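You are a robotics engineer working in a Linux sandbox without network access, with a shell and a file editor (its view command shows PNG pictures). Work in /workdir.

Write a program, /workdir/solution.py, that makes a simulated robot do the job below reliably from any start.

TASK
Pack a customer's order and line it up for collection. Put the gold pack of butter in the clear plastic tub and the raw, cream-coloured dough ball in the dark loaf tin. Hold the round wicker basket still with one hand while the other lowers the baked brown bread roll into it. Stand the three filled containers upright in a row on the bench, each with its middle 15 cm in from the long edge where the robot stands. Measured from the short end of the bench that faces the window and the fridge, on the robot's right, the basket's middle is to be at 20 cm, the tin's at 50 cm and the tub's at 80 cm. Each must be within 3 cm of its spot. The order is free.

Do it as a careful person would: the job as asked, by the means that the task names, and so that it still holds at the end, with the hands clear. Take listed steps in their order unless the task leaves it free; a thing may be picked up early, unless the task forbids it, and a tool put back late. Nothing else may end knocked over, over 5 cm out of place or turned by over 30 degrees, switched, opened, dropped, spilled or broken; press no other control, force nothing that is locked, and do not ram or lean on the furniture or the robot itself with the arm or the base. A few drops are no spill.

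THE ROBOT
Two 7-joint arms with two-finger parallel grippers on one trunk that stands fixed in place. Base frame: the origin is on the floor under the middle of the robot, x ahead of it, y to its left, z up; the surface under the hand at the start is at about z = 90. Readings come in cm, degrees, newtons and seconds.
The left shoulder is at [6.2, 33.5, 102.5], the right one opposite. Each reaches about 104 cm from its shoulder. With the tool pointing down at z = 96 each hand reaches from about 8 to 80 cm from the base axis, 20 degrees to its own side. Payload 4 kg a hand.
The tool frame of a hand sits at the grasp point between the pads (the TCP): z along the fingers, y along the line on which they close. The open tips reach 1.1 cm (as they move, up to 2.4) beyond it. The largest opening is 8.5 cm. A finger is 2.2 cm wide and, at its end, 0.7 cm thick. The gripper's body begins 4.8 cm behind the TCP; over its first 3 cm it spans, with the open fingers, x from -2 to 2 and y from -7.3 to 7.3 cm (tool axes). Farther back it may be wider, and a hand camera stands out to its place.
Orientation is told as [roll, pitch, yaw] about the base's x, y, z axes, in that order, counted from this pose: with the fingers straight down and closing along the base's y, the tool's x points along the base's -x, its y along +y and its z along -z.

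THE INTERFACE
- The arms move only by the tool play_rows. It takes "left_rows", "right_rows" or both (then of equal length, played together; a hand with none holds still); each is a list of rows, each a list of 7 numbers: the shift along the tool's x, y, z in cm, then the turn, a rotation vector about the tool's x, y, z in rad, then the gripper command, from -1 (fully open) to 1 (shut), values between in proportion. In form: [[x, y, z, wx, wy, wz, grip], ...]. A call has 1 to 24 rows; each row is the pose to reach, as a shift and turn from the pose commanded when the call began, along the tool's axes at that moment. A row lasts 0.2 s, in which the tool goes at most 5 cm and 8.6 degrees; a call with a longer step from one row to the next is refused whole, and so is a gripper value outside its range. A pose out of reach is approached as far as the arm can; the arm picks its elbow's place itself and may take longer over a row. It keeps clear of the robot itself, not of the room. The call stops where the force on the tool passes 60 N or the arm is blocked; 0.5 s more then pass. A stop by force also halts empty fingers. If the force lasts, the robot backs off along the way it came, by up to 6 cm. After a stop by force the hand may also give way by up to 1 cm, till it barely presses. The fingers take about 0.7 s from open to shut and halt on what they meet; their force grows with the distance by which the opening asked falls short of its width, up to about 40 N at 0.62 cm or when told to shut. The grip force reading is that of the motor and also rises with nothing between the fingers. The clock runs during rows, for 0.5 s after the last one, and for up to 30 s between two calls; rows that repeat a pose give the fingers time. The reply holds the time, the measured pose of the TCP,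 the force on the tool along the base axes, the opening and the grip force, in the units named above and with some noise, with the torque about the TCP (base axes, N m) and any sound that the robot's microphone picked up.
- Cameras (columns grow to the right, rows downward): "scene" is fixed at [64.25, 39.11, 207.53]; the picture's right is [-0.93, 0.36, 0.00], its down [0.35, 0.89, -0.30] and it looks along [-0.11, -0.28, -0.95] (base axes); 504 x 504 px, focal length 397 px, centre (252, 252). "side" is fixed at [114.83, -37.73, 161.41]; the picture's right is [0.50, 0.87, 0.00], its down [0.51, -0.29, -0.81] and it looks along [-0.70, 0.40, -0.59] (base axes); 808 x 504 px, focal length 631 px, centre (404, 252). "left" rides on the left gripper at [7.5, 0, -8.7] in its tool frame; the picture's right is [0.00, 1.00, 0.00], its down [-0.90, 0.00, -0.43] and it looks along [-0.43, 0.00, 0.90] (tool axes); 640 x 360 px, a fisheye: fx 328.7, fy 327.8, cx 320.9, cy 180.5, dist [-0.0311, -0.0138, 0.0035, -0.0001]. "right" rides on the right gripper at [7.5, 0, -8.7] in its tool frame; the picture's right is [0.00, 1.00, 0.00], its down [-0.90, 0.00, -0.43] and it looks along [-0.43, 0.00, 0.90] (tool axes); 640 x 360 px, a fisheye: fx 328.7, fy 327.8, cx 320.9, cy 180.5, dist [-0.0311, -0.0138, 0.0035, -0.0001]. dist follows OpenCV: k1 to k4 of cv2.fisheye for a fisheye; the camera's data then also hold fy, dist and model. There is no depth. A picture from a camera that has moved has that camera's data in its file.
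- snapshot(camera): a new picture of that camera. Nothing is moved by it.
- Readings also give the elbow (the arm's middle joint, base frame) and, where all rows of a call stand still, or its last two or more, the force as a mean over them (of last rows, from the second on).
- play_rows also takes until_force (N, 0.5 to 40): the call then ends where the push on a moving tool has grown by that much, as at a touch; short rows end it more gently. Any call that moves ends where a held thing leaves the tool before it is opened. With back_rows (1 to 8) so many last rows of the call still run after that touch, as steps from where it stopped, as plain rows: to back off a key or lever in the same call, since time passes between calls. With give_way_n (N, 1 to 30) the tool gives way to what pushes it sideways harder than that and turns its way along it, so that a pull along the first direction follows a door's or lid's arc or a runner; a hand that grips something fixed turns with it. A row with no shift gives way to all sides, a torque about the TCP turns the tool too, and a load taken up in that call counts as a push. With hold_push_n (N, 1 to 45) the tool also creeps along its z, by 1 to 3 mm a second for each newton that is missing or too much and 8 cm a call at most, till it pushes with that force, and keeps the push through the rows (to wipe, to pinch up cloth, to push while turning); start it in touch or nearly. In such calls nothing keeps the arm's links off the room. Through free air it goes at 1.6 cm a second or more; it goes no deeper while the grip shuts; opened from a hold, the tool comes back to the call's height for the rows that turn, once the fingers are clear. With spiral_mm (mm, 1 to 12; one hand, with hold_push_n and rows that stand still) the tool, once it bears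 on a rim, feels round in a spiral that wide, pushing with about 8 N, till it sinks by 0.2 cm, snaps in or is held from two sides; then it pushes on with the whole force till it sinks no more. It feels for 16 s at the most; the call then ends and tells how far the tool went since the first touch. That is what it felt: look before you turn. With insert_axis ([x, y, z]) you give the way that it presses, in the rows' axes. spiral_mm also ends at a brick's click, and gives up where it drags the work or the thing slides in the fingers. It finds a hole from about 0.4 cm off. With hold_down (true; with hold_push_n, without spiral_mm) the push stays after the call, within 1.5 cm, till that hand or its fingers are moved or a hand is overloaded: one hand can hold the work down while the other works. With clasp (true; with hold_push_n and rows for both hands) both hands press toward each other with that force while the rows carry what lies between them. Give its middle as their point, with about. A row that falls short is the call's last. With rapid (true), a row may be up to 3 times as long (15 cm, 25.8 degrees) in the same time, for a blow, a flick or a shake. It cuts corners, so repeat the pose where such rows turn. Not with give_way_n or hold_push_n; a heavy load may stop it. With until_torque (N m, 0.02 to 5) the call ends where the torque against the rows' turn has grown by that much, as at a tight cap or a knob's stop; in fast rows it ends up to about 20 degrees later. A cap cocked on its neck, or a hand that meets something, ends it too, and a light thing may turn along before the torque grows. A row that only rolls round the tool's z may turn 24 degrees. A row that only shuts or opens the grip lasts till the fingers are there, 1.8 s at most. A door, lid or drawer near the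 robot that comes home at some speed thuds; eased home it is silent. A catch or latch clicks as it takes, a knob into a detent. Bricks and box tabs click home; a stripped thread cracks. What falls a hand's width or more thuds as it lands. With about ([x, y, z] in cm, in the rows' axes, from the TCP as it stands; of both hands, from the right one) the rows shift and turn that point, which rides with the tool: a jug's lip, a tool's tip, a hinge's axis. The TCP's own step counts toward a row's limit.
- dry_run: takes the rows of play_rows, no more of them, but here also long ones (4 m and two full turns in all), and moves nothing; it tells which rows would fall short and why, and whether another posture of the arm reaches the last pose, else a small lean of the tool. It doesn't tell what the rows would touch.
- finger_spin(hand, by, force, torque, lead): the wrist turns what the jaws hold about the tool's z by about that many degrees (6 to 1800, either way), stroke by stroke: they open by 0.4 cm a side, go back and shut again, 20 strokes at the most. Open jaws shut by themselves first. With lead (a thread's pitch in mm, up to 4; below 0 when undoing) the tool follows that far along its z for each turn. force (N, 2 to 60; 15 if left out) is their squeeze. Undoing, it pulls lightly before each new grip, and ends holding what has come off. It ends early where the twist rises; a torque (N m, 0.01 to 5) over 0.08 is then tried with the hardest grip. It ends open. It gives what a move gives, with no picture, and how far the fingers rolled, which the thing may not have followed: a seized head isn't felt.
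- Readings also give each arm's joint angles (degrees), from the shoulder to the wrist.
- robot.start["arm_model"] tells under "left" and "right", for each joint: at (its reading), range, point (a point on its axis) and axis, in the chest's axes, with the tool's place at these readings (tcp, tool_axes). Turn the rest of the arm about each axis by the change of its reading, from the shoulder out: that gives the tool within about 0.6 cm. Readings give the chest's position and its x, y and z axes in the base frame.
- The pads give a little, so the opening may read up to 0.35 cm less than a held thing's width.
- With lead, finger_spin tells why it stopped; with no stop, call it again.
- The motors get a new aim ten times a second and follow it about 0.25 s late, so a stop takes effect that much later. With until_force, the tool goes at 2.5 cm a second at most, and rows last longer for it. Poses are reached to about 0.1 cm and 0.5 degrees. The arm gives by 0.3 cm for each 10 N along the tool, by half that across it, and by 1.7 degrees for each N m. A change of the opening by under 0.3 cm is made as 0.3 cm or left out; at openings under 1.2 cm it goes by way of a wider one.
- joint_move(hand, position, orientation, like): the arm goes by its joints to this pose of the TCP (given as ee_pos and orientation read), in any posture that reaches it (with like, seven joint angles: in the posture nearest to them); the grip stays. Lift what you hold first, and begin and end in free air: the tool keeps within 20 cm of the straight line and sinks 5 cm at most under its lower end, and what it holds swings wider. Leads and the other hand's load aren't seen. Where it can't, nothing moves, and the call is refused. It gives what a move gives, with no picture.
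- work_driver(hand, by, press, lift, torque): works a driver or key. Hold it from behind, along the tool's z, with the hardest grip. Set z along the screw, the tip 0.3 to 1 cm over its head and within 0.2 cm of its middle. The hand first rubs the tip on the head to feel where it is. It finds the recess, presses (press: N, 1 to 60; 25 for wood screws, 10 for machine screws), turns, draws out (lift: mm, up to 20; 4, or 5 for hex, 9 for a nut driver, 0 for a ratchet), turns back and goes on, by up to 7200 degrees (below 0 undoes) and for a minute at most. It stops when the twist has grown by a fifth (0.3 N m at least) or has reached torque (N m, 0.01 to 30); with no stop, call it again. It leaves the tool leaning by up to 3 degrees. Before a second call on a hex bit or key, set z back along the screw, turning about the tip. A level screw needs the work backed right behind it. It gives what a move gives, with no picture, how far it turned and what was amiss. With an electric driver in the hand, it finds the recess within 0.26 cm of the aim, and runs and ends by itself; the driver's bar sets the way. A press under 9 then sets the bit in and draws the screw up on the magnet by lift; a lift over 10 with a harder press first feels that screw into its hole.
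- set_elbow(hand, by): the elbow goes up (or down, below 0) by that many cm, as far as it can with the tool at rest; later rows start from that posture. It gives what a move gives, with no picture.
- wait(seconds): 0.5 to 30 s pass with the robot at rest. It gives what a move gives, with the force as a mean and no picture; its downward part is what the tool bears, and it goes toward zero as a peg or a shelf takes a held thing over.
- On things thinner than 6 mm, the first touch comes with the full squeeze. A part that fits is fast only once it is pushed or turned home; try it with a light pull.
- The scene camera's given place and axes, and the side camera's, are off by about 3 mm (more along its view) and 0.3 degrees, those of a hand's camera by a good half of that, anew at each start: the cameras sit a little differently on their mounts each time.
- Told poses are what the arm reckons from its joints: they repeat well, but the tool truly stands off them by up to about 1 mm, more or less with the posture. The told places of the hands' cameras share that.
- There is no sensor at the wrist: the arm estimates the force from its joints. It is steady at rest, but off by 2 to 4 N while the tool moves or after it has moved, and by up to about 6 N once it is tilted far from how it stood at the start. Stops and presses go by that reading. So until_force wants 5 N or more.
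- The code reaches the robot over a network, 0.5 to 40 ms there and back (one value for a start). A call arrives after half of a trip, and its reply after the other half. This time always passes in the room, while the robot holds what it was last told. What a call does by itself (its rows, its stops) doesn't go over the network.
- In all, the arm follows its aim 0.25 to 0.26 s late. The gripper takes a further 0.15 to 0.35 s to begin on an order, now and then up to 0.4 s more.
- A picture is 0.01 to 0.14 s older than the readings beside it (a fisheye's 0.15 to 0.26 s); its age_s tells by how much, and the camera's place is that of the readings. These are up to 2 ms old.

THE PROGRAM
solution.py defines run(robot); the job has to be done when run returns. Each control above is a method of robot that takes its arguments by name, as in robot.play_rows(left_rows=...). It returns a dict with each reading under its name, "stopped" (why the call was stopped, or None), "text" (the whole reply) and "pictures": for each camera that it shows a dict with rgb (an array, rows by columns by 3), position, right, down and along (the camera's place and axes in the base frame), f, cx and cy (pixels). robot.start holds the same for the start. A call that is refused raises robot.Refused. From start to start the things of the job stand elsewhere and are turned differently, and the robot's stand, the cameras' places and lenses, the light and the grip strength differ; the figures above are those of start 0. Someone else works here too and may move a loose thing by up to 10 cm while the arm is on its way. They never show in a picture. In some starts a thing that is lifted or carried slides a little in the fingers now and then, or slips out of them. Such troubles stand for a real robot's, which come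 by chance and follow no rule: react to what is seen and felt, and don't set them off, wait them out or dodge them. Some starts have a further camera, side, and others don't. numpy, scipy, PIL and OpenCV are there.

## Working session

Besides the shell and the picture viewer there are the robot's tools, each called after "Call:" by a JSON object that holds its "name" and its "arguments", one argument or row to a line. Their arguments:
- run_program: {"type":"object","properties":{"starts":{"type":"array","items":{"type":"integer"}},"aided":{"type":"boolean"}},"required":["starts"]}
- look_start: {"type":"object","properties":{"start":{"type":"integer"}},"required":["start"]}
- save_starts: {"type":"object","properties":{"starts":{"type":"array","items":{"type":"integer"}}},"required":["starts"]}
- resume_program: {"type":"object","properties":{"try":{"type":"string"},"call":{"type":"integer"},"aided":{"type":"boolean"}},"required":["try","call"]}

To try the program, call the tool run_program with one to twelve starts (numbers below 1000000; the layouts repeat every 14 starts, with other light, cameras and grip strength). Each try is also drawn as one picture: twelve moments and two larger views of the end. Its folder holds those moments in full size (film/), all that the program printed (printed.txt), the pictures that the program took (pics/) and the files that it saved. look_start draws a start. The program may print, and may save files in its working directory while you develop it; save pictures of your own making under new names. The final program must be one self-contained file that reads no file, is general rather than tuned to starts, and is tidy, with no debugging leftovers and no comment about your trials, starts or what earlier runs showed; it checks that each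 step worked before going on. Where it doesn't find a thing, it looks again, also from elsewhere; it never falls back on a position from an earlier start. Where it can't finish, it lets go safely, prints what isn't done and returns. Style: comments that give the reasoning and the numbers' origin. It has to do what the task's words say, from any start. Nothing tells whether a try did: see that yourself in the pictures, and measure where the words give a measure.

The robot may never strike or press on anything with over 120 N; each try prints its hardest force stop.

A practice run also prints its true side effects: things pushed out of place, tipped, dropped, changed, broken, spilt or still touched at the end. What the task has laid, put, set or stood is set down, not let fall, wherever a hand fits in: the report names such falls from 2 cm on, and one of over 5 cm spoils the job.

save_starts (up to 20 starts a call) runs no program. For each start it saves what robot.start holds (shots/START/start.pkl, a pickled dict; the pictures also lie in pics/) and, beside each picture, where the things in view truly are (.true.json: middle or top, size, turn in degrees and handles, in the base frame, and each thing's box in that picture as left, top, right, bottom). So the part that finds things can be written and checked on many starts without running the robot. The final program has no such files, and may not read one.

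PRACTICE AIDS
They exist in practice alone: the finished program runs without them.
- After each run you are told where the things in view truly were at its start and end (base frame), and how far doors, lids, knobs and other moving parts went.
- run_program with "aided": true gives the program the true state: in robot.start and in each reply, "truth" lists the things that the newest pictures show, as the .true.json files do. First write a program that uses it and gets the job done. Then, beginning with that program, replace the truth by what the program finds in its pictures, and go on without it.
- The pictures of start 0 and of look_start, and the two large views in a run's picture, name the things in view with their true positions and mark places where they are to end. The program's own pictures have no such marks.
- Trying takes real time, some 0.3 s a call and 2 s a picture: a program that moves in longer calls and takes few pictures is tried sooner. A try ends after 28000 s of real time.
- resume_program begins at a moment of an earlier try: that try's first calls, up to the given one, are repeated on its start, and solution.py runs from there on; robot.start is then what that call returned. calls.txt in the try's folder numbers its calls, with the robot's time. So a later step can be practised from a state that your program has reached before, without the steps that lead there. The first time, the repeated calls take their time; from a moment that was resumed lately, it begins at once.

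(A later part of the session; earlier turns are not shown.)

```bash
cd /workdir; cat runs/017_start69/log.txt | sed -n '/^STEP r dough>tin/,$p' | cut -c1-220 | head -170; ls runs/017_start69 runs/017_start69/film
```

```text
STEP r dough>tin (78 -13 y-213 l32)>(45 -6 y-270 l16) m4.3
  . 195.3 r 24 [40.1, -13.66, 111.03] F [-0.7, -1.2, 0.4] o 8.51 0.1 J [46, 15, 13, 78, 6, 93, -45]   
  . 198.2 r 12 [45.02, -2.0, 106.04] F [0.1, -1.5, 0.5] o 8.47 0.1 J [58, 36, 27, 58, -2, 99, -124]   
  look ['048ri', '049sc']
    tin ok 45.0 -5.8 y0 d0.1 sure 0.45 ['048ri', '042ri', '047ri', '044sc', '045si'] err 0.0 0.0 z93.5 0.5s
  . 202.9 r 13 [70.91, -8.32, 105.84] F [-0.1, -0.5, 2.3] o 8.47 0.1 J [40, 45, 20, 46, 14, 75, -62]   
  look ['050ri', '051sc']
    dough ok 78.2 -13.1 y155 d0.0 sure 0.71 ['050ri', '009ri', '016ri', '003ri', '044sc'] err 0.0 -0.2 z92.1 0.2s
  . 206.0 r 6 [75.35, -11.78, 97.12] F [-0.1, -1.3, 3.7] o 8.47 0.1 J [35, 48, 17, 58, 14, 56, -56]   
  look ['052ri', '053sc']
    tin UNSEEN 45.0 -5.8 y0 d0.0 sure 0.00 ['048ri', '042ri', '047ri', '044sc', '045si'] err 0.0 0.0 z93.5 0.0s
    basket ok 44.7 -35.7 y0 d0.0 sure 0.68 ['032ri', '047ri', '045si', '044sc'] err 0.0 0.0 z93.2 0.1s
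    tub ok 66.8 21.7 y-1 d0.0 sure 0.50 ['001le', '053sc', '002le', '007le', '045si'] err -0.2 -0.3 z95.0 0.4s
    butter ok 51.7 27.7 y113 d0.0 sure 0.57 ['002le', '001le', '012le', '040ri', '003ri'] err -0.2 -0.3 z92.0 0.4s
    roll ok 45.2 -35.4 y15 d0.0 sure 0.59 ['047ri', '045si', '053sc'] err 0.3 0.2 z92.9 0.1s
    dough ok 78.2 -13.1 y155 d0.0 sure 0.66 ['052ri', '050ri', '009ri', '016ri', '003ri'] err 0.0 -0.2 z92.1 0.2s
  . 209.1 r 1 [75.33, -11.82, 97.13] F [0.0, -1.1, 3.7] o 8.47 0.1 J [35, 48, 17, 58, 14, 56, -56]   
  . 212.0 r 7 [78.23, -13.11, 92.05] F [-1.1, -1.3, 4.6] o 8.47 0.0 J [32, 53, 17, 56, 13, 51, -56] {'until_force': 6.0}  
  . 213.8 r 6 [77.86, -12.92, 92.78] F [0.4, 0.0, 3.7] o 6.25 4.8 J [32, 52, 17, 57, 13, 51, -55]   
  . 215.7 r 7 [77.85, -12.86, 101.91] F [-1.1, -0.5, -0.2] o 6.12 1.6 J [31, 49, 16, 46, 12, 64, -51]   
  . 219.2 r 15 [45.02, -5.63, 101.94] F [0.2, -0.2, -1.0] o 6.07 1.2 J [57, 33, 27, 70, -1, 88, -123]   
  look ['054ri', '055sc']
    tin ok 45.0 -5.8 y0 d0.0 sure 0.44 ['054ri', '048ri', '042ri', '047ri', '044sc'] err 0.0 0.0 z93.5 0.5s
  . 221.6 r 1 [44.99, -5.59, 101.8] F [0.0, -0.9, -0.8] o 6.07 1.1 J [57, 33, 27, 71, -1, 88, -123]   
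  . 224.6 r 9 [45.01, -5.46, 97.1] F [-0.8, -0.4, 1.2] o 6.07 1.1 J [58, 35, 26, 76, -2, 81, -124] {'until_force': 6.0} stopped in row 7 (right hand): the force on the tool changed by as much as was asked; the commanded 
  . 225.9 r 4 [44.99, -5.5, 101.83] F [0.4, -0.5, -0.8] o 6.01 0.1 J [57, 33, 27, 71, -1, 88, -123]   
  . 229.4 r 15 [77.88, -12.82, 101.78] F [0.9, 0.2, 2.3] o 6.01 0.0 J [31, 49, 16, 45, 12, 65, -50]   
Trying anew: the dough met something on its way down.
  . 234.8 r 6 [77.86, -12.83, 101.74] F [0.6, -0.2, 2.2] o 8.47 0.0 J [31, 49, 16, 45, 12, 65, -50]   
  . 236.0 r 3 [75.42, -11.7, 105.97] F [-0.1, -1.0, 1.7] o 8.47 0.1 J [33, 46, 16, 45, 12, 70, -50]   
  . 241.3 r 24 [37.89, -32.73, 118.9] F [0.8, 0.0, 2.0] o 8.47 0.1 J [1, -2, -1, 83, 3, 95, 114]   
  . 242.8 r 5 [30.04, -36.98, 121.52] F [0.4, 0.7, 0.3] o 8.47 0.0 J [-1, -8, 7, 83, 1, 105, 153]   
  look ['056sc', '057si', '058le', '059ri']
    tin ok 45.1 -5.8 y0 d0.1 sure 0.45 ['059ri', '056sc', '057si', '058le'] err 0.1 0.0 z93.5 0.5s
    basket ok 44.7 -35.7 y0 d0.0 sure 0.73 ['032ri', '047ri', '057si', '056sc'] err 0.0 0.0 z93.2 0.1s
    tub ok 66.8 21.7 y-1 d0.0 sure 0.48 ['001le', '056sc', '002le', '007le', '057si'] err -0.2 -0.3 z95.0 1.1s
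    butter ok 51.7 27.7 y113 d0.0 sure 0.56 ['002le', '001le', '012le', '040ri', '003ri'] err -0.2 -0.3 z92.0 0.9s
    roll ok 45.2 -35.4 y15 d0.0 sure 0.53 ['047ri', '057si', '056sc'] err 0.3 0.2 z92.9 0.2s
    dough UNSEEN 78.2 -13.1 y155 d0.0 sure 0.08 [] err 33.0 -8.4 z94.6 0.6s
  . 250.4 l 7 [40.12, 16.01, 122.92] F [-1.4, 0.3, -0.4] o 8.47 0.0 J [15, 12, -16, 59, 4, 109, 150]   
  look ['060le']
  . 254.9 l 10 [38.99, 49.93, 122.96] F [-0.6, 0.1, -1.2] o 8.47 0.1 J [-20, 10, 9, 62, -2, 108, 159]   
  look ['061le']
  . 257.7 l 5 [29.95, 36.95, 121.45] F [-1.3, 0.9, 0.4] o 8.47 0.0 J [-11, -8, -1, 83, 0, 105, 155]   
  . 260.4 r 7 [40.09, -16.1, 122.82] F [-0.5, -0.7, 1.4] o 8.47 0.1 J [18, 12, -11, 60, 3, 109, 151]   
  look ['062ri']
  . 264.7 r 10 [39.2, -49.79, 123.04] F [0.6, -2.2, 0.2] o 8.47 0.0 J [-17, 10, 13, 61, -2, 109, 160]   
  look ['063ri']
  . 268.1 r 5 [30.03, -37.13, 121.46] F [0.7, 0.0, 1.2] o 8.47 0.0 J [-7, -8, 2, 83, 0, 105, 155]   
  look ['064sc', '065si', '066le', '067ri']
    tin ok 44.8 -5.8 y0 d0.3 sure 0.54 ['062ri', '060le', '059ri', '064sc', '065si'] err -0.2 0.0 z93.5 1.1s
    basket ok 44.7 -35.6 y0 d0.1 sure 0.74 ['032ri', '047ri', '062ri', '063ri', '065si'] err 0.0 0.1 z93.2 0.2s
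    tub ok 66.8 21.7 y-1 d0.0 sure 0.47 ['001le', '064sc', '002le', '007le', '065si'] err -0.2 -0.3 z95.0 1.3s
    butter ok 51.7 27.7 y113 d0.0 sure 0.53 ['002le', '060le', '012le', '040ri', '062ri'] err -0.2 -0.3 z92.0 1.2s
    roll ok 45.1 -35.4 y15 d0.1 sure 0.53 ['063ri', '047ri', '062ri', '065si', '064sc'] err 0.2 0.2 z92.9 0.4s
    dough ok 45.9 -3.2 y225 d33.8 sure 0.50 ['062ri', '060le', '067ri', '064sc', '066le'] MOVED err 0.7 1.5 z94.6 1.5s
  . 280.1 r 20 [45.95, -3.24, 110.66] F [-0.7, -2.6, 3.3] o 8.47 0.1 J [14, 10, -27, 91, 7, 56, -6]   
  look ['068ri']
  . 285.7 r 20 [29.9, -37.07, 121.43] F [-0.2, -0.3, 1.1] o 8.47 0.0 J [-5, -8, 4, 83, 0, 105, 154]   
    dough ok 46.5 -3.6 y188 d0.7 sure 0.39 ['068ri', '062ri', '060le', '067ri', '064sc'] err 1.3 1.1 z94.6 0.3s
  look ['069sc', '070si', '071le', '072ri']
    tin ok 44.8 -5.8 y0 d0.0 sure 0.45 ['062ri', '060le', '059ri', '069sc', '070si'] err -0.2 0.0 z93.5 0.5s
    basket ok 44.7 -35.6 y0 d0.0 sure 0.72 ['032ri', '047ri', '062ri', '063ri', '070si'] err 0.0 0.1 z93.2 0.1s
    tub ok 66.8 21.7 y-1 d0.0 sure 0.48 ['001le', '069sc', '002le', '007le', '070si'] err -0.2 -0.3 z95.0 1.0s
    butter ok 51.7 27.7 y113 d0.0 sure 0.56 ['002le', '060le', '012le', '040ri', '062ri'] err -0.2 -0.3 z92.0 0.8s
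    roll ok 45.1 -35.4 y15 d0.0 sure 0.55 ['063ri', '047ri', '062ri', '069sc', '070si'] err 0.2 0.2 z92.9 0.2s
    dough ok 46.5 -3.8 y158 d0.1 sure 0.29 ['068ri', '062ri', '060le', '067ri', '069sc'] err 1.3 0.9 z94.6 0.3s
STEP l butter>tub (52 28 y113 l16)>(67 22 y89 l16) m4.6
  . 294.3 l 12 [66.95, 25.45, 107.29] F [-0.5, 1.1, -0.5] o 8.47 0.0 J [-1, 46, -1, 35, -16, 100, 89]   
  look ['073le', '074sc']
    tub ok 66.9 21.7 y-1 d0.1 sure 0.47 ['073le', '001le', '069sc', '002le', '007le'] err -0.1 -0.3 z95.0 0.6s
  . 297.9 l 6 [50.24, 30.98, 106.34] F [-0.2, -0.7, -0.6] o 8.01 0.0 J [-5, 15, 5, 88, -18, 74, 81]   
  look ['075le', '076sc']
    butter ok 51.8 27.7 y115 d0.1 sure 0.60 ['075le', '002le', '060le', '012le', '040ri'] err -0.1 -0.3 z92.0 0.5s
  . 300.9 l 4 [51.16, 29.15, 99.58] F [-0.5, 1.4, -0.4] o 8.01 0.0 J [-3, 18, 4, 96, -18, 62, 80]   
  look ['077le', '078sc']
    tin ok 44.8 -5.8 y0 d0.0 sure 0.49 ['062ri', '060le', '059ri', '078sc', '070si'] err -0.2 0.0 z93.5 0.3s
    basket ok 44.7 -35.6 y0 d0.0 sure 0.70 ['032ri', '047ri', '062ri', '063ri', '070si'] err 0.0 0.1 z93.2 0.1s
    tub ok 66.9 21.7 y-1 d0.0 sure 0.47 ['073le', '001le', '078sc', '002le', '007le'] err -0.1 -0.3 z95.0 0.5s
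    butter ok 51.9 27.7 y116 d0.1 sure 0.59 ['077le', '075le', '002le', '060le', '012le'] err -0.0 -0.3 z92.0 0.4s
    roll ok 45.1 -35.4 y15 d0.0 sure 0.58 ['063ri', '047ri', '062ri', '078sc', '070si'] err 0.2 0.2 z92.9 0.1s
    dough ok 46.4 -3.8 y154 d0.0 sure 0.41 ['068ri', '062ri', '060le', '067ri', '078sc'] err 1.2 0.9 z94.6 0.2s
  . 305.2 l 1 [51.14, 29.18, 99.64] F [0.7, 1.1, -1.9] o 8.01 0.1 J [-3, 18, 4, 97, -18, 61, 79]   
  . 308.1 l 7 [51.96, 27.69, 93.92] F [-0.3, 1.2, -0.7] o 8.01 0.0 J [-2, 23, 2, 101, -20, 52, 80] {'until_force': 8.0}  
  . 310.3 l 6 [51.95, 27.71, 93.92] F [0.5, 0.4, -1.0] o 6.27 9.9 J [-2, 23, 2, 102, -21, 52, 80]   
  . 312.6 l 9 [51.91, 27.6, 106.15] F [-0.4, -0.1, -2.9] o 6.27 10.1 J [-1, 16, 3, 87, -16, 71, 72]   
  . 314.6 l 7 [66.94, 21.64, 105.94] F [-1.3, -0.2, -5.1] o 6.27 10.2 J [2, 46, -1, 37, -16, 97, 86]   
  look ['079le', '080sc']
    tub ok 67.0 21.7 y-0 d0.1 sure 0.39 ['079le', '073le', '001le', '078sc', '002le'] err -0.0 -0.3 z95.0 0.9s
  . 317.3 l 1 [67.03, 21.73, 106.07] F [-0.5, 2.3, -4.4] o 6.27 9.7 J [2, 45, -1, 38, -16, 96, 86]   
  . 322.5 l 14 [67.01, 21.6, 94.38] F [0.8, 1.2, -3.0] o 6.27 10.0 J [2, 46, -2, 57, -15, 76, 91] {'until_force': 8.0}  
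  . 324.6 l 6 [67.0, 21.59, 94.38] F [0.8, 0.7, -1.1] o 6.84 0.0 J [2, 46, -2, 57, -15, 76, 91]   
  . 326.6 l 7 [66.97, 24.95, 106.0] F [-0.8, 0.7, -2.8] o 6.84 0.1 J [-1, 45, -2, 39, -14, 96, 89]   
  . 327.3 l 1 [67.04, 25.21, 107.12] F [0.3, 0.3, -1.8] o 6.84 0.0 J [-1, 46, -2, 35, -14, 99, 88]   
  look ['081le', '082sc']
    tub ok 67.0 21.7 y-1 d0.1 sure 0.47 ['081le', '082sc'] err 0.0 -0.3 z95.0 0.6s
    butter ok 67.1 21.5 y87 d0.2 sure 0.51 ['081le', '082sc'] err 0.1 -0.4 z92.4 0.1s
  . 332.8 l 12 [30.13, 37.18, 121.51] F [-1.1, 0.6, 0.6] o 8.51 0.1 J [-12, -8, -2, 83, 0, 105, 156]   
  look ['083sc', '084si', '085le', '086ri']
    tin ok 44.8 -5.8 y0 d0.0 sure 0.45 ['062ri', '060le', '059ri', '083sc', '084si'] err -0.2 0.0 z93.5 0.5s
    basket ok 44.7 -35.6 y0 d0.0 sure 0.72 ['032ri', '047ri', '062ri', '063ri', '084si'] err 0.0 0.1 z93.2 0.1s
    tub ok 67.0 21.7 y-1 d0.0 sure 0.52 ['081le', '083sc', '085le', '084si'] err 0.0 -0.3 z95.0 0.7s
    butter ok 67.1 21.5 y87 d0.0 sure 0.53 ['081le', '085le', '083sc', '084si'] err 0.1 -0.4 z92.4 0.2s
    roll ok 45.1 -35.4 y15 d0.0 sure 0.54 ['063ri', '047ri', '062ri', '083sc', '084si'] err 0.2 0.2 z92.9 0.2s
    dough ok 46.4 -3.8 y154 d0.0 sure 0.30 ['068ri', '062ri', '060le', '067ri', '083sc'] err 1.2 0.9 z94.6 0.2s
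STEP l tub (59 22 y269 l8)>(37 24 y270 l8) m8.4
  . 342.2 l 24 [48.67, 26.67, 115.22] F [-1.4, -1.3, -1.2] o 4.0 0.0 J [3, 13, -8, 73, 3, 89, -26]   
  . 344.9 l 11 [57.35, 21.82, 112.34] F [-0.7, -2.2, -0.6] o 4.0 0.0 J [15, 24, 4, 62, 0, 86, -101]   
  look ['087le', '088sc']
    tub ok 66.9 22.3 y-1 d0.6 sure 0.47 ['087le', '081le', '083sc', '085le', '084si'] err -0.1 0.3 z95.0 0.5s
  . 347.9 l 4 [58.14, 22.47, 105.5] F [0.0, -0.6, 1.5] o 4.0 0.2 J [15, 25, 4, 73, 0, 74, -100]   
  look ['089le', '090sc']
    tin ok 44.8 -5.8 y0 d0.0 sure 0.49 ['062ri', '060le', '059ri', '090sc', '084si'] err -0.2 0.0 z93.5 0.3s
    basket ok 44.7 -35.6 y0 d0.0 sure 0.70 ['032ri', '047ri', '062ri', '063ri', '084si'] err 0.0 0.1 z93.2 0.1s
    tub ok 66.9 22.3 y-1 d0.0 sure 0.55 ['089le', '087le', '081le', '083sc', '085le'] err -0.1 0.3 z95.0 0.5s
    butter ok 67.1 21.5 y88 d0.6 sure 0.43 ['081le', '089le', '085le', '083sc', '084si'] err 0.1 -0.4 z92.4 0.1s
    roll ok 45.1 -35.4 y15 d0.0 sure 0.59 ['063ri', '047ri', '062ri', '090sc', '084si'] err 0.2 0.2 z92.9 0.1s
    dough ok 46.4 -3.8 y154 d0.0 sure 0.38 ['068ri', '062ri', '060le', '067ri', '090sc'] err 1.2 0.9 z94.6 0.3s
  . 351.2 l 1 [58.2, 22.36, 105.41] F [-0.5, -0.5, 1.5] o 4.0 0.0 J [15, 25, 4, 73, 0, 74, -100]   
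  . 354.1 l 7 [59.01, 22.43, 99.54] F [-1.4, -0.5, -0.1] o 4.0 0.0 J [13, 28, 2, 79, 0, 65, -101] {'until_force': 8.0}  
  . 356.5 l 6 [59.04, 22.44, 99.57] F [1.2, -0.6, -0.1] o 1.67 20.8 J [13, 28, 2, 79, 0, 65, -101]   
  . 357.3 l 1 [58.9, 22.45, 100.96] F [-1.3, -1.0, -4.2] o 1.67 20.0 J [13, 28, 2, 77, 0, 68, -100]   
  . 359.8 l 9 [37.07, 24.32, 100.87] F [-1.2, 1.6, -2.7] o 1.67 20.5 J [18, -1, 0, 116, 3, 57, -109]   
  . 361.2 l 2 [37.0, 24.22, 99.6] F [-1.9, -0.2, -2.7] o 1.67 20.4 J [18, 0, 0, 117, 3, 56, -110] {'until_force': 8.0} stopped in row 2 (left hand): the force on the tool changed by as much as was asked; the commanded po
  . 363.6 l 6 [37.1, 24.27, 99.58] F [-1.2, -1.1, 0.1] o 4.05 0.1 J [18, 0, 0, 117, 3, 55, -110]   
  . 365.0 l 4 [36.1, 24.22, 105.98] F [0.3, -1.0, -1.6] o 4.05 0.0 J [18, -4, 0, 109, 3, 68, -110]   
  . 366.1 l 2 [35.3, 24.28, 112.37] F [-1.8, -0.8, -0.9] o 4.05 0.1 J [18, -7, -1, 99, 3, 80, -109]   
  look ['091le', '092sc']
    tub ok 44.8 24.2 y-0 d0.2 sure 0.54 ['091le', '092sc'] err -0.2 0.4 z95.0 0.5s
  . 373.0 l 24 [31.67, 33.04, 118.68] F [-0.9, -0.4, -0.1] o 8.51 0.1 J [34, -11, 26, 90, 5, 98, 64]   
  . 375.8 l 11 [30.08, 36.97, 121.4] F [-1.5, -0.5, -0.4] o 8.51 0.1 J [49, -14, 41, 84, 10, 106, 139]   
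  look ['093sc', '094si', '095le', '096ri']
    tin ok 44.8 -5.8 y0 d0.0 sure 0.45 ['062ri', '060le', '059ri', '093sc', '094si'] err -0.2 0.0 z93.5 0.4s
    basket ok 44.7 -35.6 y0 d0.0 sure 0.72 ['032ri', '047ri', '062ri', '063ri', '094si'] err 0.0 0.1 z93.2 0.1s
    tub ok 44.8 23.4 y-0 d0.8 sure 0.56 ['091le', '095le', '093sc', '094si'] err -0.2 -0.4 z95.0 0.8s
    butter ok 44.9 23.4 y87 d0.8 sure 0.47 ['095le', '093sc', '094si'] err -0.1 -0.3 z92.4 0.1s
    roll ok 45.1 -35.4 y15 d0.0 sure 0.54 ['063ri', '047ri', '062ri', '093sc', '094si'] err 0.2 0.2 z92.9 0.2s
    dough ok 46.4 -3.8 y154 d0.0 sure 0.29 ['068ri', '062ri', '060le', '067ri', '093sc'] err 1.2 0.9 z94.6 0.3s
  . 381.0 l 7 [40.05, 16.11, 123.06] F [-2.5, -0.1, 0.7] o 8.51 0.0 J [52, 12, 37, 60, -8, 110, 161]   
  look ['097le']
  . 385.4 l 10 [38.97, 49.84, 122.95] F [-0.1, 0.2, 0.5] o 8.51 0.0 J [14, 13, 59, 63, -11, 110, 170]   
  look ['098le']
  . 388.0 l 5 [30.03, 36.97, 121.5] F [-0.5, 1.6, -2.7] o 8.51 0.0 J [37, -12, 34, 84, 7, 106, 143]   
  . 389.9 r 7 [40.07, -15.87, 122.8] F [-0.8, -0.1, 1.4] o 8.47 0.0 J [16, 12, -15, 59, 4, 109, 150]   
  look ['099ri']
  . 394.2 r 10 [38.88, -50.06, 123.09] F [-1.8, -1.3, 1.4] o 8.47 0.2 J [-20, 9, 10, 62, -2, 108, 159]   
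  look ['100ri']
  . 397.6 r 5 [30.03, -37.08, 121.45] F [-0.3, -0.2, 2.3] o 8.47 0.1 J [-10, -8, 0, 83, 0, 105, 155]   
  look ['101sc', '102si', '103le', '104ri']
    tin ok 44.8 -5.8 y0 d0.0 sure 0.54 ['062ri', '060le', '059ri', '101sc', '102si'] err -0.2 0.0 z93.5 1.0s
    basket ok 44.7 -35.6 y0 d0.0 sure 0.74 ['032ri', '047ri', '062ri', '063ri', '102si'] err 0.0 0.1 z93.2 0.2s
    tub ok 44.7 23.4 y-0 d0.1 sure 0.56 ['091le', '097le', '095le', '099ri', '101sc'] err -0.3 -0.4 z95.0 1.1s
    butter ok 44.8 23.5 y87 d0.0 sure 0.44 ['097le', '095le', '099ri', '101sc', '102si'] err -0.2 -0.2 z92.4 0.3s
    roll ok 45.1 -35.4 y15 d0.0 sure 0.53 ['063ri', '047ri', '062ri', '101sc', '102si'] err 0.2 0.2 z92.9 0.3s
    dough ok 46.4 -3.8 y154 d0.0 sure 0.37 ['068ri', '062ri', '060le', '104ri', '101sc'] err 1.2 0.9 z94.6 0.3s
  . 408.6 l 23 [44.67, 23.49, 110.74] F [-1.4, -1.1, -0.4] o 8.51 0.1 J [21, -6, 7, 106, 1, 55, 0]   
  look ['105le']
  . 415.0 l 23 [30.03, 37.06, 121.47] F [-1.1, 0.8, -1.3] o 8.51 0.1 J [36, -12, 34, 84, 6, 106, 144]   
    butter ok 45.0 23.7 y91 d0.3 sure 0.46 ['105le', '097le', '095le', '099ri', '101sc'] err -0.0 -0.0 z92.4 0.3s
  look ['106sc', '107si', '108le', '109ri']
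    tin ok 44.8 -5.8 y0 d0.0 sure 0.45 ['062ri', '060le', '059ri', '106sc', '107si'] err -0.2 0.0 z93.5 0.5s
    basket ok 44.7 -35.6 y0 d0.0 sure 0.73 ['032ri', '047ri', '062ri', '063ri', '107si'] err 0.0 0.1 z93.2 0.1s
    tub ok 44.6 23.4 y-0 d0.1 sure 0.57 ['091le', '097le', '095le', '099ri', '106sc'] err -0.4 -0.4 z95.0 0.8s
    butter ok 45.0 23.7 y91 d0.1 sure 0.43 ['105le', '097le', '095le', '099ri', '106sc'] err -0.0 -0.0 z92.4 0.2s
    roll ok 45.1 -35.5 y15 d0.1 sure 0.54 ['063ri', '047ri', '062ri', '106sc', '107si'] err 0.2 0.1 z92.9 0.2s
    dough ok 46.4 -3.8 y154 d0.0 sure 0.29 ['068ri', '062ri', '060le', '109ri', '106sc'] err 1.2 0.9 z94.6 0.2s
BENCH [ 30.   -55.75  90.  ] 0.0 {'scene': array([-0.575, -0.215,  0.   ]), 'side': array([ 0.36 , -0.515,  0.   ])}
END {'tin': (np.float64(44.8), np.float64(-5.8)), 'basket': (np.float64(44.7), np.float64(-35.6)), 'tub': (np.float64(44.6), np.float64(23.4)), 'butter': (np.float64(45.0), np.float64(23.7)), 'roll': (np.float64(45.1), n
runs/017_start69:
calls.txt
d001.pkl
d002.pkl
d003.pkl
d004.pkl
d005.pkl
d006.pkl
d007.pkl
d008.pkl
d009.pkl
d010.pkl
d011.pkl
d012.pkl
d013.pkl
d014.pkl
d015.pkl
d016.pkl
d017.pkl
d018.pkl
d019.pkl
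d020.pkl
d021.pkl
d022.pkl
d023.pkl
d024.pkl
d025.pkl
d026.pkl
d027.pkl
d028.pkl
d029.pkl
d030.pkl
d031.pkl
d032.pkl
d033.pkl
d034.pkl
d035.pkl
d036.pkl
d037.pkl
d038.pkl
d039.pkl
d040.pkl
d041.pkl
d042.pkl
d043.pkl
d044.pkl
d045.pkl
d046.pkl
d047.pkl
d048.pkl
d049.pkl
d050.pkl
d051.pkl
d052.pkl
d053.pkl
d054.pkl
d055.pkl
d056.pkl
d057.pkl
d058.pkl
d059.pkl
d060.pkl
d061.pkl
d062.pkl
d063.pkl
d064.pkl
d065.pkl
d066.pkl
d067.pkl
d068.pkl
d069.pkl
d070.pkl
d071.pkl
d072.pkl
d073.pkl
d074.pkl
d075.pkl
d076.pkl
d077.pkl
d078.pkl
d079.pkl
d080.pkl
d081.pkl
d082.pkl
d083.pkl
d084.pkl
d085.pkl
d086.pkl
d087.pkl
d088.pkl
d089.pkl
d090.pkl
d091.pkl
d092.pkl
d093.pkl
d094.pkl
d095.pkl
d096.pkl
d097.pkl
d098.pkl
d099.pkl
d100.pkl
d101.pkl
d102.pkl
d103.pkl
d104.pkl
d105.pkl
d106.pkl
d107.pkl
d108.pkl
d109.pkl
film
film.png
log.txt
pics
printed.txt
solution.py

runs/017_start69/film:
00_0s.png
01_36s.png
02_68s.png
03_110s.png
04_140s.png
05_180s.png
06_219s.png
07_295s.png
08_316s.png
09_346s.png
10_398s.png
11_417s.png
```

```bash
cd /workdir; cat src/p0_head.py src/p1_arm.py
```

```text
"""Pack an order (butter in the tub, dough in the tin, roll in the basket) and line it up.

The program goes round one loop: look at the bench, plan the next step that is possible with room
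to spare, look at its things from close by, do the step, and look again. No step relies on an
earlier one having worked, so a thing that was moved or has slipped is simply dealt with anew.

Lengths are in cm, angles in degrees, forces in N, places in the robot's base frame.
"""
from contextlib import suppress
from dataclasses import dataclass, replace
from functools import cache
from typing import Callable

import cv2
import numpy as np
from scipy import ndimage
from scipy.spatial.distance import cdist
from scipy.spatial.transform import Rotation

# ------------------------------------------------------------------------------------------------
# The job and its things
# ------------------------------------------------------------------------------------------------

BENCH_Z = 90.0                                          # from the robot's description
CONTENT = {"basket": "roll", "tin": "dough", "tub": "butter"}
FROM_END = {"basket": 20.0, "tin": 50.0, "tub": 80.0}   # from the task
FROM_EDGE = 15.0                                        # from the task
ON_SPOT = 1.5       # the task allows 3 cm; the rest is left for errors of the cameras
FLOOR = 0.7         # thickness of a container's bottom
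CLUTTER_TOP = BENCH_Z + 4.7     # other things on the bench are taken to be as tall as a rolling pin
WIDEST = 8.5        # the gripper's largest opening
UP = np.array([0.0, 0.0, 1.0])


@dataclass(frozen=True)
class Shape:
    """A thing's measured body: a rectangle with rounded corners, drawn up to its height."""
    half: tuple         # half length and half width
    corner: float       # radius of the corners
    height: float
    gape: float         # the opening of the fingers to come down on it,
    squeeze: float      # the one that is asked for to hold it,
    release: float      # and the one to let it go
    wall: float = 0.0   # containers: thickness at the rim
    flare: float = 0.0  # containers: slope of the wall
    pinch: float = 0.0  # containers: lean of the fingers at which it hangs level from its rim
    dome: float = 0.0   # soft things: radius by which the upper edge is rounded

    @property
    def held(self):
        """The opening while it is held."""
        return self.wall or self.squeeze


SHAPES = {
    # A container is pinched by its rim, with 1.15 cm between the rim and each open pad.
    "basket": Shape((8.8, 8.8), 8.8, 6.3, 3.1, 0.0, 3.1, wall=0.8, flare=15, pinch=15),
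    "tub": Shape((8.8, 8.1), 3.0, 10.0, 4.0, 0.0, 4.0, wall=1.7, flare=8, pinch=8),
    # The tin's rolled rim is a hinge between the pads; it stops sagging where the outer
    # fingertip meets the wall, some 10 degrees beyond the wall's own slope.
    "tin": Shape((12.5, 6.5), 1.5, 7.0, 3.3, 0.0, 3.3, wall=1.0, flare=13, pinch=22),
    # 0.4 cm less than its width gives about 20 N, eight times its weight. Opened any wider than
    # this to let it go, the finger links would jam in the tub.
    "butter": Shape((5.0, 3.1), 0.2, 4.0, 8.0, 5.8, 6.8),
    "butter on its side": Shape((5.0, 2.0), 0.2, 6.2, 6.5, 3.6, 4.8),   # as it may land if it slips
    "butter on its end": Shape((3.1, 2.0), 0.2, 10.0, 6.5, 3.6, 4.8),
    # These squeezes stay under the 7 N that dent soft food. Dough yields, so it needs more.
    "roll": Shape((4.45, 4.45), 4.45, 5.4, WIDEST, 6.6, WIDEST, dome=3.0),
    "dough": Shape((4.7, 4.2), 4.2, 4.8, WIDEST, 6.0, WIDEST, dome=2.5),
}
SOFT = ("roll", "dough")
OPAQUE = ("tin", "basket")


def heading(angle):
    """Unit vectors in the bench's plane, as (..., 3)."""
    angle = np.radians(angle)
    return np.stack([np.cos(angle), np.sin(angle), np.zeros_like(angle)], -1)


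def turn(axis, angle):
    """Rotation matrices about unit axes."""
    return Rotation.from_rotvec(np.radians(angle)[..., None] * np.asarray(axis)).as_matrix()


def wrap(angle, period=360.0):
    return (angle + period / 2) % period - period / 2


def rounded_box(x, y, half, corner):
    """Signed distance to a rounded rectangle round the origin, negative inside."""
    dx, dy = np.abs(x) - half[0] + corner, np.abs(y) - half[1] + corner
    outside = np.hypot(np.maximum(dx, 0), np.maximum(dy, 0))
    return outside + np.minimum(np.maximum(dx, dy), 0) - corner


def evenly(loop, count):
    """So many rows at even distances along a closed line; its first two columns are x and y."""
    loop = np.vstack([loop, loop[:1]])
    along = np.r_[0, np.cumsum(np.linalg.norm(np.diff(loop[:, :2], axis=0), axis=1))]
    at = np.linspace(0, along[-1], count, endpoint=False)
    return np.stack([np.interp(at, along, column) for column in loop.T], -1)


def outline(half, corner, spacing):
    """Evenly spaced points on a rounded rectangle and their outward normals."""
    normals = heading(np.concatenate([np.linspace(a, a + 90, 24) for a in (0, 90, 180, 270)]))[:, :2]
    signs = np.repeat([[1, 1], [-1, 1], [-1, -1], [1, -1]], 24, axis=0)
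    points = signs * (np.array(half) - corner) + corner * normals
    length = 4 * sum(half) - (8 - 2 * np.pi) * corner
    even = evenly(np.hstack([points, normals]), max(8, round(length / spacing)))
    return even[:, :2], even[:, 2:]


def slab(side, above):
    """Distance to an upright body, from the distances beside it and above it."""
    return (np.hypot(np.maximum(side, 0), np.maximum(above, 0))
            + np.minimum(np.maximum(side, above), 0))


@dataclass(frozen=True)
class Thing:
    name: str
    x: float
    y: float
    yaw: float = 0.0            # direction of its length
    foot: float = BENCH_Z
    stance: str = ""            # where it doesn't lie as usual

    @property
    def shape(self):
        return SHAPES[self.name + self.stance]

    @property
    def base(self):
        return np.array([self.x, self.y, self.foot])

    @property
    def axes(self):
        return turn(UP, self.yaw)

    def apart(self, other):
        return float(np.hypot(self.x - other.x, self.y - other.y))

    def beside(self, points):
        """Distance of points from its outline as seen from above."""
        local = (points - self.base) @ self.axes
        return rounded_box(local[..., 0], local[..., 1], self.shape.half, self.shape.corner)

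    def distance(self, points):
        """Distance of points from its body; a container counts as its wall alone."""
        shape, side, up = self.shape, self.beside(points), points[..., 2] - self.foot
        if not shape.wall:
            return slab(side + shape.dome, up - shape.height + shape.dome) - shape.dome
        sin, cos = np.sin(np.radians(shape.flare)), np.cos(np.radians(shape.flare))
        side, up = side + shape.wall / 2, up - shape.height + shape.wall / 2
        return np.hypot(side * cos - up * sin, np.maximum(side * sin + up * cos, 0)) - shape.wall / 2

    def hull(self):
        """Points round its bottom, its middle and its top."""
        shape = self.shape
        points, normals = outline(shape.half, shape.corner, 2.0)
        taper = np.tan(np.radians(shape.flare)) * shape.height
        rings = [np.c_[points - inset * normals, np.full(len(points), part * shape.height)]
                 for part, inset in ((0, taper), (0.5, taper / 2), (1, shape.dome * 0.7))]
        return np.vstack(rings) @ self.axes.T + self.base

    def holds(self, item):
        return self.name in CONTENT and self.beside(item.base) < -2.5   # its wall and a bit

    def overlaps(self, other, gap):
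        return min(self.beside(other.hull()).min(), other.beside(self.base)) < gap

    def differs(self, other, by):
        """Whether their outlines lie further apart than this, on the whole."""
        points = outline(other.shape.half, other.shape.corner, 1.0)[0]
        gaps = self.beside(other.base + points @ other.axes[:, :2].T)
        gap = max(np.sqrt(np.mean(gaps ** 2)), 0.7 * self.apart(other))     # equal for round things
        return self.stance != other.stance or gap > by


def rearranged(things, moved):
    """The things by name once one of them has moved, together with whatever lies in it."""
    old, result = things.get(moved.name, moved), {**things, moved.name: moved}
    for item in things.values():
        if item.name not in CONTENT and old.holds(item):
            x, y, _ = moved.base + moved.axes @ old.axes.T @ (item.base - old.base)
            result[item.name] = replace(item, x=x, y=y, yaw=item.yaw + moved.yaw - old.yaw)
    return result


@dataclass(frozen=True)
class Bench:
    corner: np.ndarray      # the near corner on the robot's right
    yaw: float              # direction from the near edge into the bench

    def inside(self, points):
        """How far points lie inside the two edges that are within the robot's reach."""
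        return ((points - self.corner) @ turn(UP, self.yaw))[..., :2].min(-1)

    def spot(self, name):
        x, y, _ = self.corner + turn(UP, self.yaw) @ [FROM_EDGE, FROM_END[name], 0]
        return Thing(name, x, y, self.yaw)


class Setback(Exception):
    """A step can't go on as planned; the bench has to be looked at again."""


# ------------------------------------------------------------------------------------------------
# The arms
# ------------------------------------------------------------------------------------------------

UPPER_ARM, FOREARM, HAND = 42.1, 31.4, 30.9     # joint to joint in the robot's arm model
STRAIGHT_DOWN = np.diag([-1.0, 1.0, -1.0])      # the tool's axes at orientation [0, 0, 0]
TRAVEL_Z = BENCH_Z + 16.0       # the fingertips then pass 3.5 cm over the tub, the tallest thing
PADS = 12                       # the first so many of hand_balls() are the finger pads


@dataclass(frozen=True)
class Pose:
    """Place (..., 3) and axes (..., 3, 3) of a tool; one pose or an array of them."""
    at: np.ndarray
    axes: np.ndarray

    def __getitem__(self, index):
        return Pose(self.at[index], self.axes[index])

    def __len__(self):
        return len(self.at)

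    def raised(self, by):
        return Pose(self.at + np.asarray(by)[..., None] * UP, self.axes)

    def backed(self, by):
        return Pose(self.at - np.asarray(by)[..., None] * self.axes[..., 2], self.axes)

    def hover(self):
        """Drawn back along the fingers to the travelling height, and far enough for an overview."""
        return self.backed(np.maximum(13.0, (self.at[..., 2] - TRAVEL_Z) / self.axes[..., 2, 2]))

    def carried(self, start, end):
        """The pose that keeps its hold on a thing which goes from start to end."""
        spin = end.axes @ start.axes.T
        return Pose(end.base + (self.at - start.base) @ spin.T, spin @ self.axes)

    def points(self, local):
        return self.at[..., None, :] + local @ np.swapaxes(self.axes, -1, -2)

    def local(self, points):
        return (points - self.at) @ self.axes


def stacked(poses):
    return Pose(np.stack([pose.at for pose in poses]), np.stack([pose.axes for pose in poses]))


def pitched(yaw, pitch):
    """Tool axes with both fingers equally high; a positive pitch lowers the camera's side."""
    return turn(UP, yaw) @ turn([0, 1, 0], -np.asarray(pitch)) @ STRAIGHT_DOWN


def tip_reach(opening):
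    """How far the fingertips stand beyond the TCP: they swing on 5.7 cm links, 1.1 to 2.4 cm."""
    return np.sqrt(5.7 ** 2 - (opening / 2 - 0.6) ** 2) - 3.27


def hand_balls(opening):
    """Balls (middles, radii) that cover the hand, in tool axes; measured from its outline."""
    tip, pad = tip_reach(opening), opening / 2 + 0.6
    knuckle = np.array([pad + 1.4, tip - 4.7])
    crank = np.array([5.4 + 0.08 * opening, -6.3 - 0.27 * opening])
    sides = (-1, 1)
    balls = [(0.5 * a, b * pad, tip - z, 0.65) for a in sides for b in sides for z in (0.6, 1.8, 3.0)]
    for y, z in np.linspace(knuckle, crank, 3):
        balls += [(0.8 * a, b * y, z, 1.05) for a in sides for b in sides]
    for b in sides:
        balls += [(0, 1.5 * b, -6.8, 2.0),          # palm
                  (7.9, 0.8 * b, -9.7, 1.95),       # camera
                  (5.8, 2.4 * b, -16.5, 2.4),       # housing on the wrist
                  (-4.4, 0, -10.2 + b, 1.75)]       # box opposite the camera
    balls += [(5, 0, -11.5, 1.5), (0, 0, -12, 3.9)] + [(0, 0, z, 4.8) for z in (-17, -22, -27, -31)]
    balls = np.array(balls, float)
    return balls[:, :3], balls[:, 3]


class Arm:
    """One arm: what it reaches, and its moves in the base frame."""

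    def __init__(self, robot, name):
        self.robot, self.name = robot, name
        self.side = 1 if name == "left" else -1
        joints = robot.start["arm_model"][name]["point"]
        self.shoulder = np.array([*joints[0][:2], joints[1][2]]) + robot.start["chest position"]
        self.reply = robot.start
        self.asked = WIDEST
        # At rest the hand is by its shoulder, out of the other's way, and looks over the bench.
        self.rest = Pose(self.shoulder + [24.0, self.side * 4.0, 19.0], pitched(self.side * 35.0, 0))

    def read(self, key):
        return self.reply[f"{self.name}_{key}"]

    @property
    def pose(self):
        axes = Rotation.from_euler("xyz", self.read("orientation"), degrees=True).as_matrix()
        return Pose(np.array(self.read("ee_pos"), float), axes @ STRAIGHT_DOWN)

    def posture(self, pose):
        """With the elbow up: the wrist's bearing and distance, the forearm's direction, and the
        last joint's twist, counted from the gap in its range."""
        reach = pose.at - HAND * pose.axes[..., 2] - self.shoulder
        far = np.linalg.norm(reach, axis=-1)
        bearing = np.degrees(np.arctan2(reach[..., 1], reach[..., 0]))
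        cosine = (far ** 2 + FOREARM ** 2 - UPPER_ARM ** 2) / (2 * far * FOREARM)
        rise = (np.arcsin(reach[..., 2] / far) - np.arccos(np.clip(cosine, -1, 1)))[..., None]
        forearm = np.cos(rise) * heading(bearing) + np.sin(rise) * UP
        hinge = np.cross(forearm, pose.axes[..., 2])
        twist = np.arctan2(-(hinge * pose.axes[..., 0]).sum(-1), (hinge * pose.axes[..., 1]).sum(-1))
        return bearing, far, forearm, self.side * np.degrees(twist) % 360

    def slack(self, pose):
        """Room to the ends of the joints' ranges, as cm at the tool; negative is out of reach.

        The elbow is straight at 73.5 cm and folded at 24 cm, the wrist bends by 117 degrees and
        the last joint stops 5 degrees short of its gap. A margin is kept from each."""
        _, far, forearm, twist = self.posture(pose)
        bend = np.degrees(np.arccos(np.clip((forearm * pose.axes[..., 2]).sum(-1), -1, 1)))
        return np.min([72.0 - far, far - 28.0, (112 - bend) / 3, (bend - 20) / 3,
                       (160 - np.abs(twist - 180)) / 4], axis=0)

    def balls(self, pose, opening, elbow=None):
        """Balls that cover the hand, the forearm and the upper arm at one pose."""
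        middles, radii = hand_balls(opening)
        wrist = pose.at - HAND * pose.axes[:, 2]
        elbow = wrist - FOREARM * self.posture(pose)[2] if elbow is None else elbow
        links = np.vstack([np.linspace(wrist, elbow, 6), np.linspace(elbow, self.shoulder, 7)])
        return np.vstack([pose.points(middles), links]), np.r_[radii, np.full(len(links), 7.0)]

    def yaw_and_lean(self, pose):
        """Split the tool's axes into a yaw, taken the way round that the last joint can go, and a
        lean (rotation vector) that follows it."""
        along = pose.axes[:, 2]
        axis = np.cross(-UP, along)
        lean = axis / max(np.linalg.norm(axis), 1e-9) * np.arccos(np.clip(-along[2], -1, 1))
        across = Rotation.from_rotvec(-lean).apply(pose.axes[:, 1])
        bearing, _, _, twist = self.posture(pose)
        about = bearing + self.side * twist
        return about + wrap(np.degrees(np.arctan2(-across[0], across[1])) - about), lean

    def between(self, start, end, level=False, via=None, step=3.5):
        """Poses from start to end in steps that a row may take. With level, the lean turns along
        with the yaw, so that a held thing stays as level as it was."""
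        (yaw0, lean0), (yaw1, lean1) = self.yaw_and_lean(start), self.yaw_and_lean(end)
        if level:
            lean0, lean1 = turn(UP, -yaw0) @ lean0, turn(UP, -yaw1) @ lean1
        corners = np.array([start.at, (start.at + end.at) / 2 if via is None else via, end.at])
        along = np.r_[0, np.cumsum(np.linalg.norm(np.diff(corners, axis=0), axis=1) + 1e-6)]
        angle = abs(yaw1 - yaw0) + np.degrees(np.linalg.norm(lean1 - lean0))
        count = int(max(along[-1] / step, angle / 7.0)) + 1     # a row may turn by 8.6 degrees
        part = np.arange(1, count + 1) / count
        at = np.stack([np.interp(part * along[-1], along, column) for column in corners.T], -1)
        yaws = turn(UP, yaw0 + part * (yaw1 - yaw0))
        leans = Rotation.from_rotvec(lean0 + part[:, None] * (lean1 - lean0)).as_matrix()
        return Pose(at, (yaws @ leans if level else leans @ yaws) @ STRAIGHT_DOWN)

    def play(self, steps, **options):
        """Play rows of (shift, turn); the reason comes back if the call was stopped."""
        grip = 1 - 2 * self.asked / WIDEST
        rows = [[*map(float, step), grip] for step in steps]
        try:
            self.reply = self.robot.play_rows(**{f"{self.name}_rows": rows}, **options)
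        except self.robot.Refused as refusal:
            return f"a move was refused ({refusal})"
        return self.reply["stopped"]

    def follow(self, path, **options):
        for first in range(0, len(path), 24):       # a call takes 24 rows
            now, part = self.pose, path[first:first + 24]
            turns = Rotation.from_matrix(now.axes.T @ part.axes).as_rotvec()
            steps = np.c_[now.local(part.at), turns]
            # Where the arm fell short, the way on from there is longer than a row may be.
            if np.linalg.norm(steps[0, :3]) > 4.9 or np.linalg.norm(steps[0, 3:]) > 0.148:
                return "the arm fell short"
            stopped = self.play(steps, **options)
            if stopped:
                return stopped
        return None

    def move(self, end, level=False, via=None, step=3.5):
        """Go to a pose through free air, and make sure of being there."""
        for _ in range(3):
            stopped = self.follow(self.between(self.pose, end, level, via, step))
            if stopped and stopped != "the arm fell short":
                raise Setback(stopped)
            via, now = None, self.pose
            askew = np.degrees(Rotation.from_matrix(now.axes.T @ end.axes).magnitude())
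            if np.linalg.norm(now.at - end.at) < 0.8 and askew < 2.5:
                return
        raise Setback(f"the {self.name} hand doesn't get to its pose")

    def feel(self, end, force):
        """Go straight to a pose until something pushes back; gives the distance left to go."""
        stopped = self.follow(self.between(self.pose, end, step=0.9), until_force=force)
        if stopped and "left the tool" in stopped:
            raise Setback(stopped)
        return float(np.linalg.norm(self.pose.at - end.at))

    def grip(self, opening, keep_tips=False):
        """Set the fingers and give them time. With keep_tips the hand draws back by as much as
        the closing fingers lengthen, so that they don't press their thing into the bench."""
        back = tip_reach(opening) - tip_reach(self.asked) if keep_tips else 0.0
        self.asked = opening
        self.play([[0, 0, -back * part, 0, 0, 0] for part in (0.3, 0.7, 1, 1, 1, 1)])
        return self.read("opening")

    def holding(self):
        """Whether something is between the fingers. Empty ones read up to 0.5 N, and a soft thing
        gives only 1 to 2 N, so a low reading is taken again."""
        for _ in range(3):
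            if self.read("finger_force") > 0.7 and self.read("opening") > 0.3:
                return True
            self.reply = self.robot.wait(seconds=0.5)
        return False

    def raise_elbow(self):
        """Bring the elbow to the top, where the plans take it to be; the arm may let it sag inward."""
        with suppress(self.robot.Refused):
            self.reply = self.robot.set_elbow(hand=self.name, by=15)

    def withdraw(self):
        """Draw the empty hand back along its fingers, up to the travelling height."""
        now = self.pose
        if now.at[2] < TRAVEL_Z - 1:
            back = now.backed((now.at[2] - TRAVEL_Z) / now.axes[2, 2])
            self.follow(self.between(now, back, step=2.0))

    def travel(self, end, opening=WIDEST):
        """Take the empty hand over everything on the bench to a pose that is as high."""
        self.withdraw()
        self.asked = opening
        self.move(end)

    def visit(self, end):
        """Travel to a pose where it doesn't matter much if the hand falls short."""
        if np.linalg.norm(self.pose.at - end.at) > 2:
            with suppress(Setback):
                self.travel(end)
```

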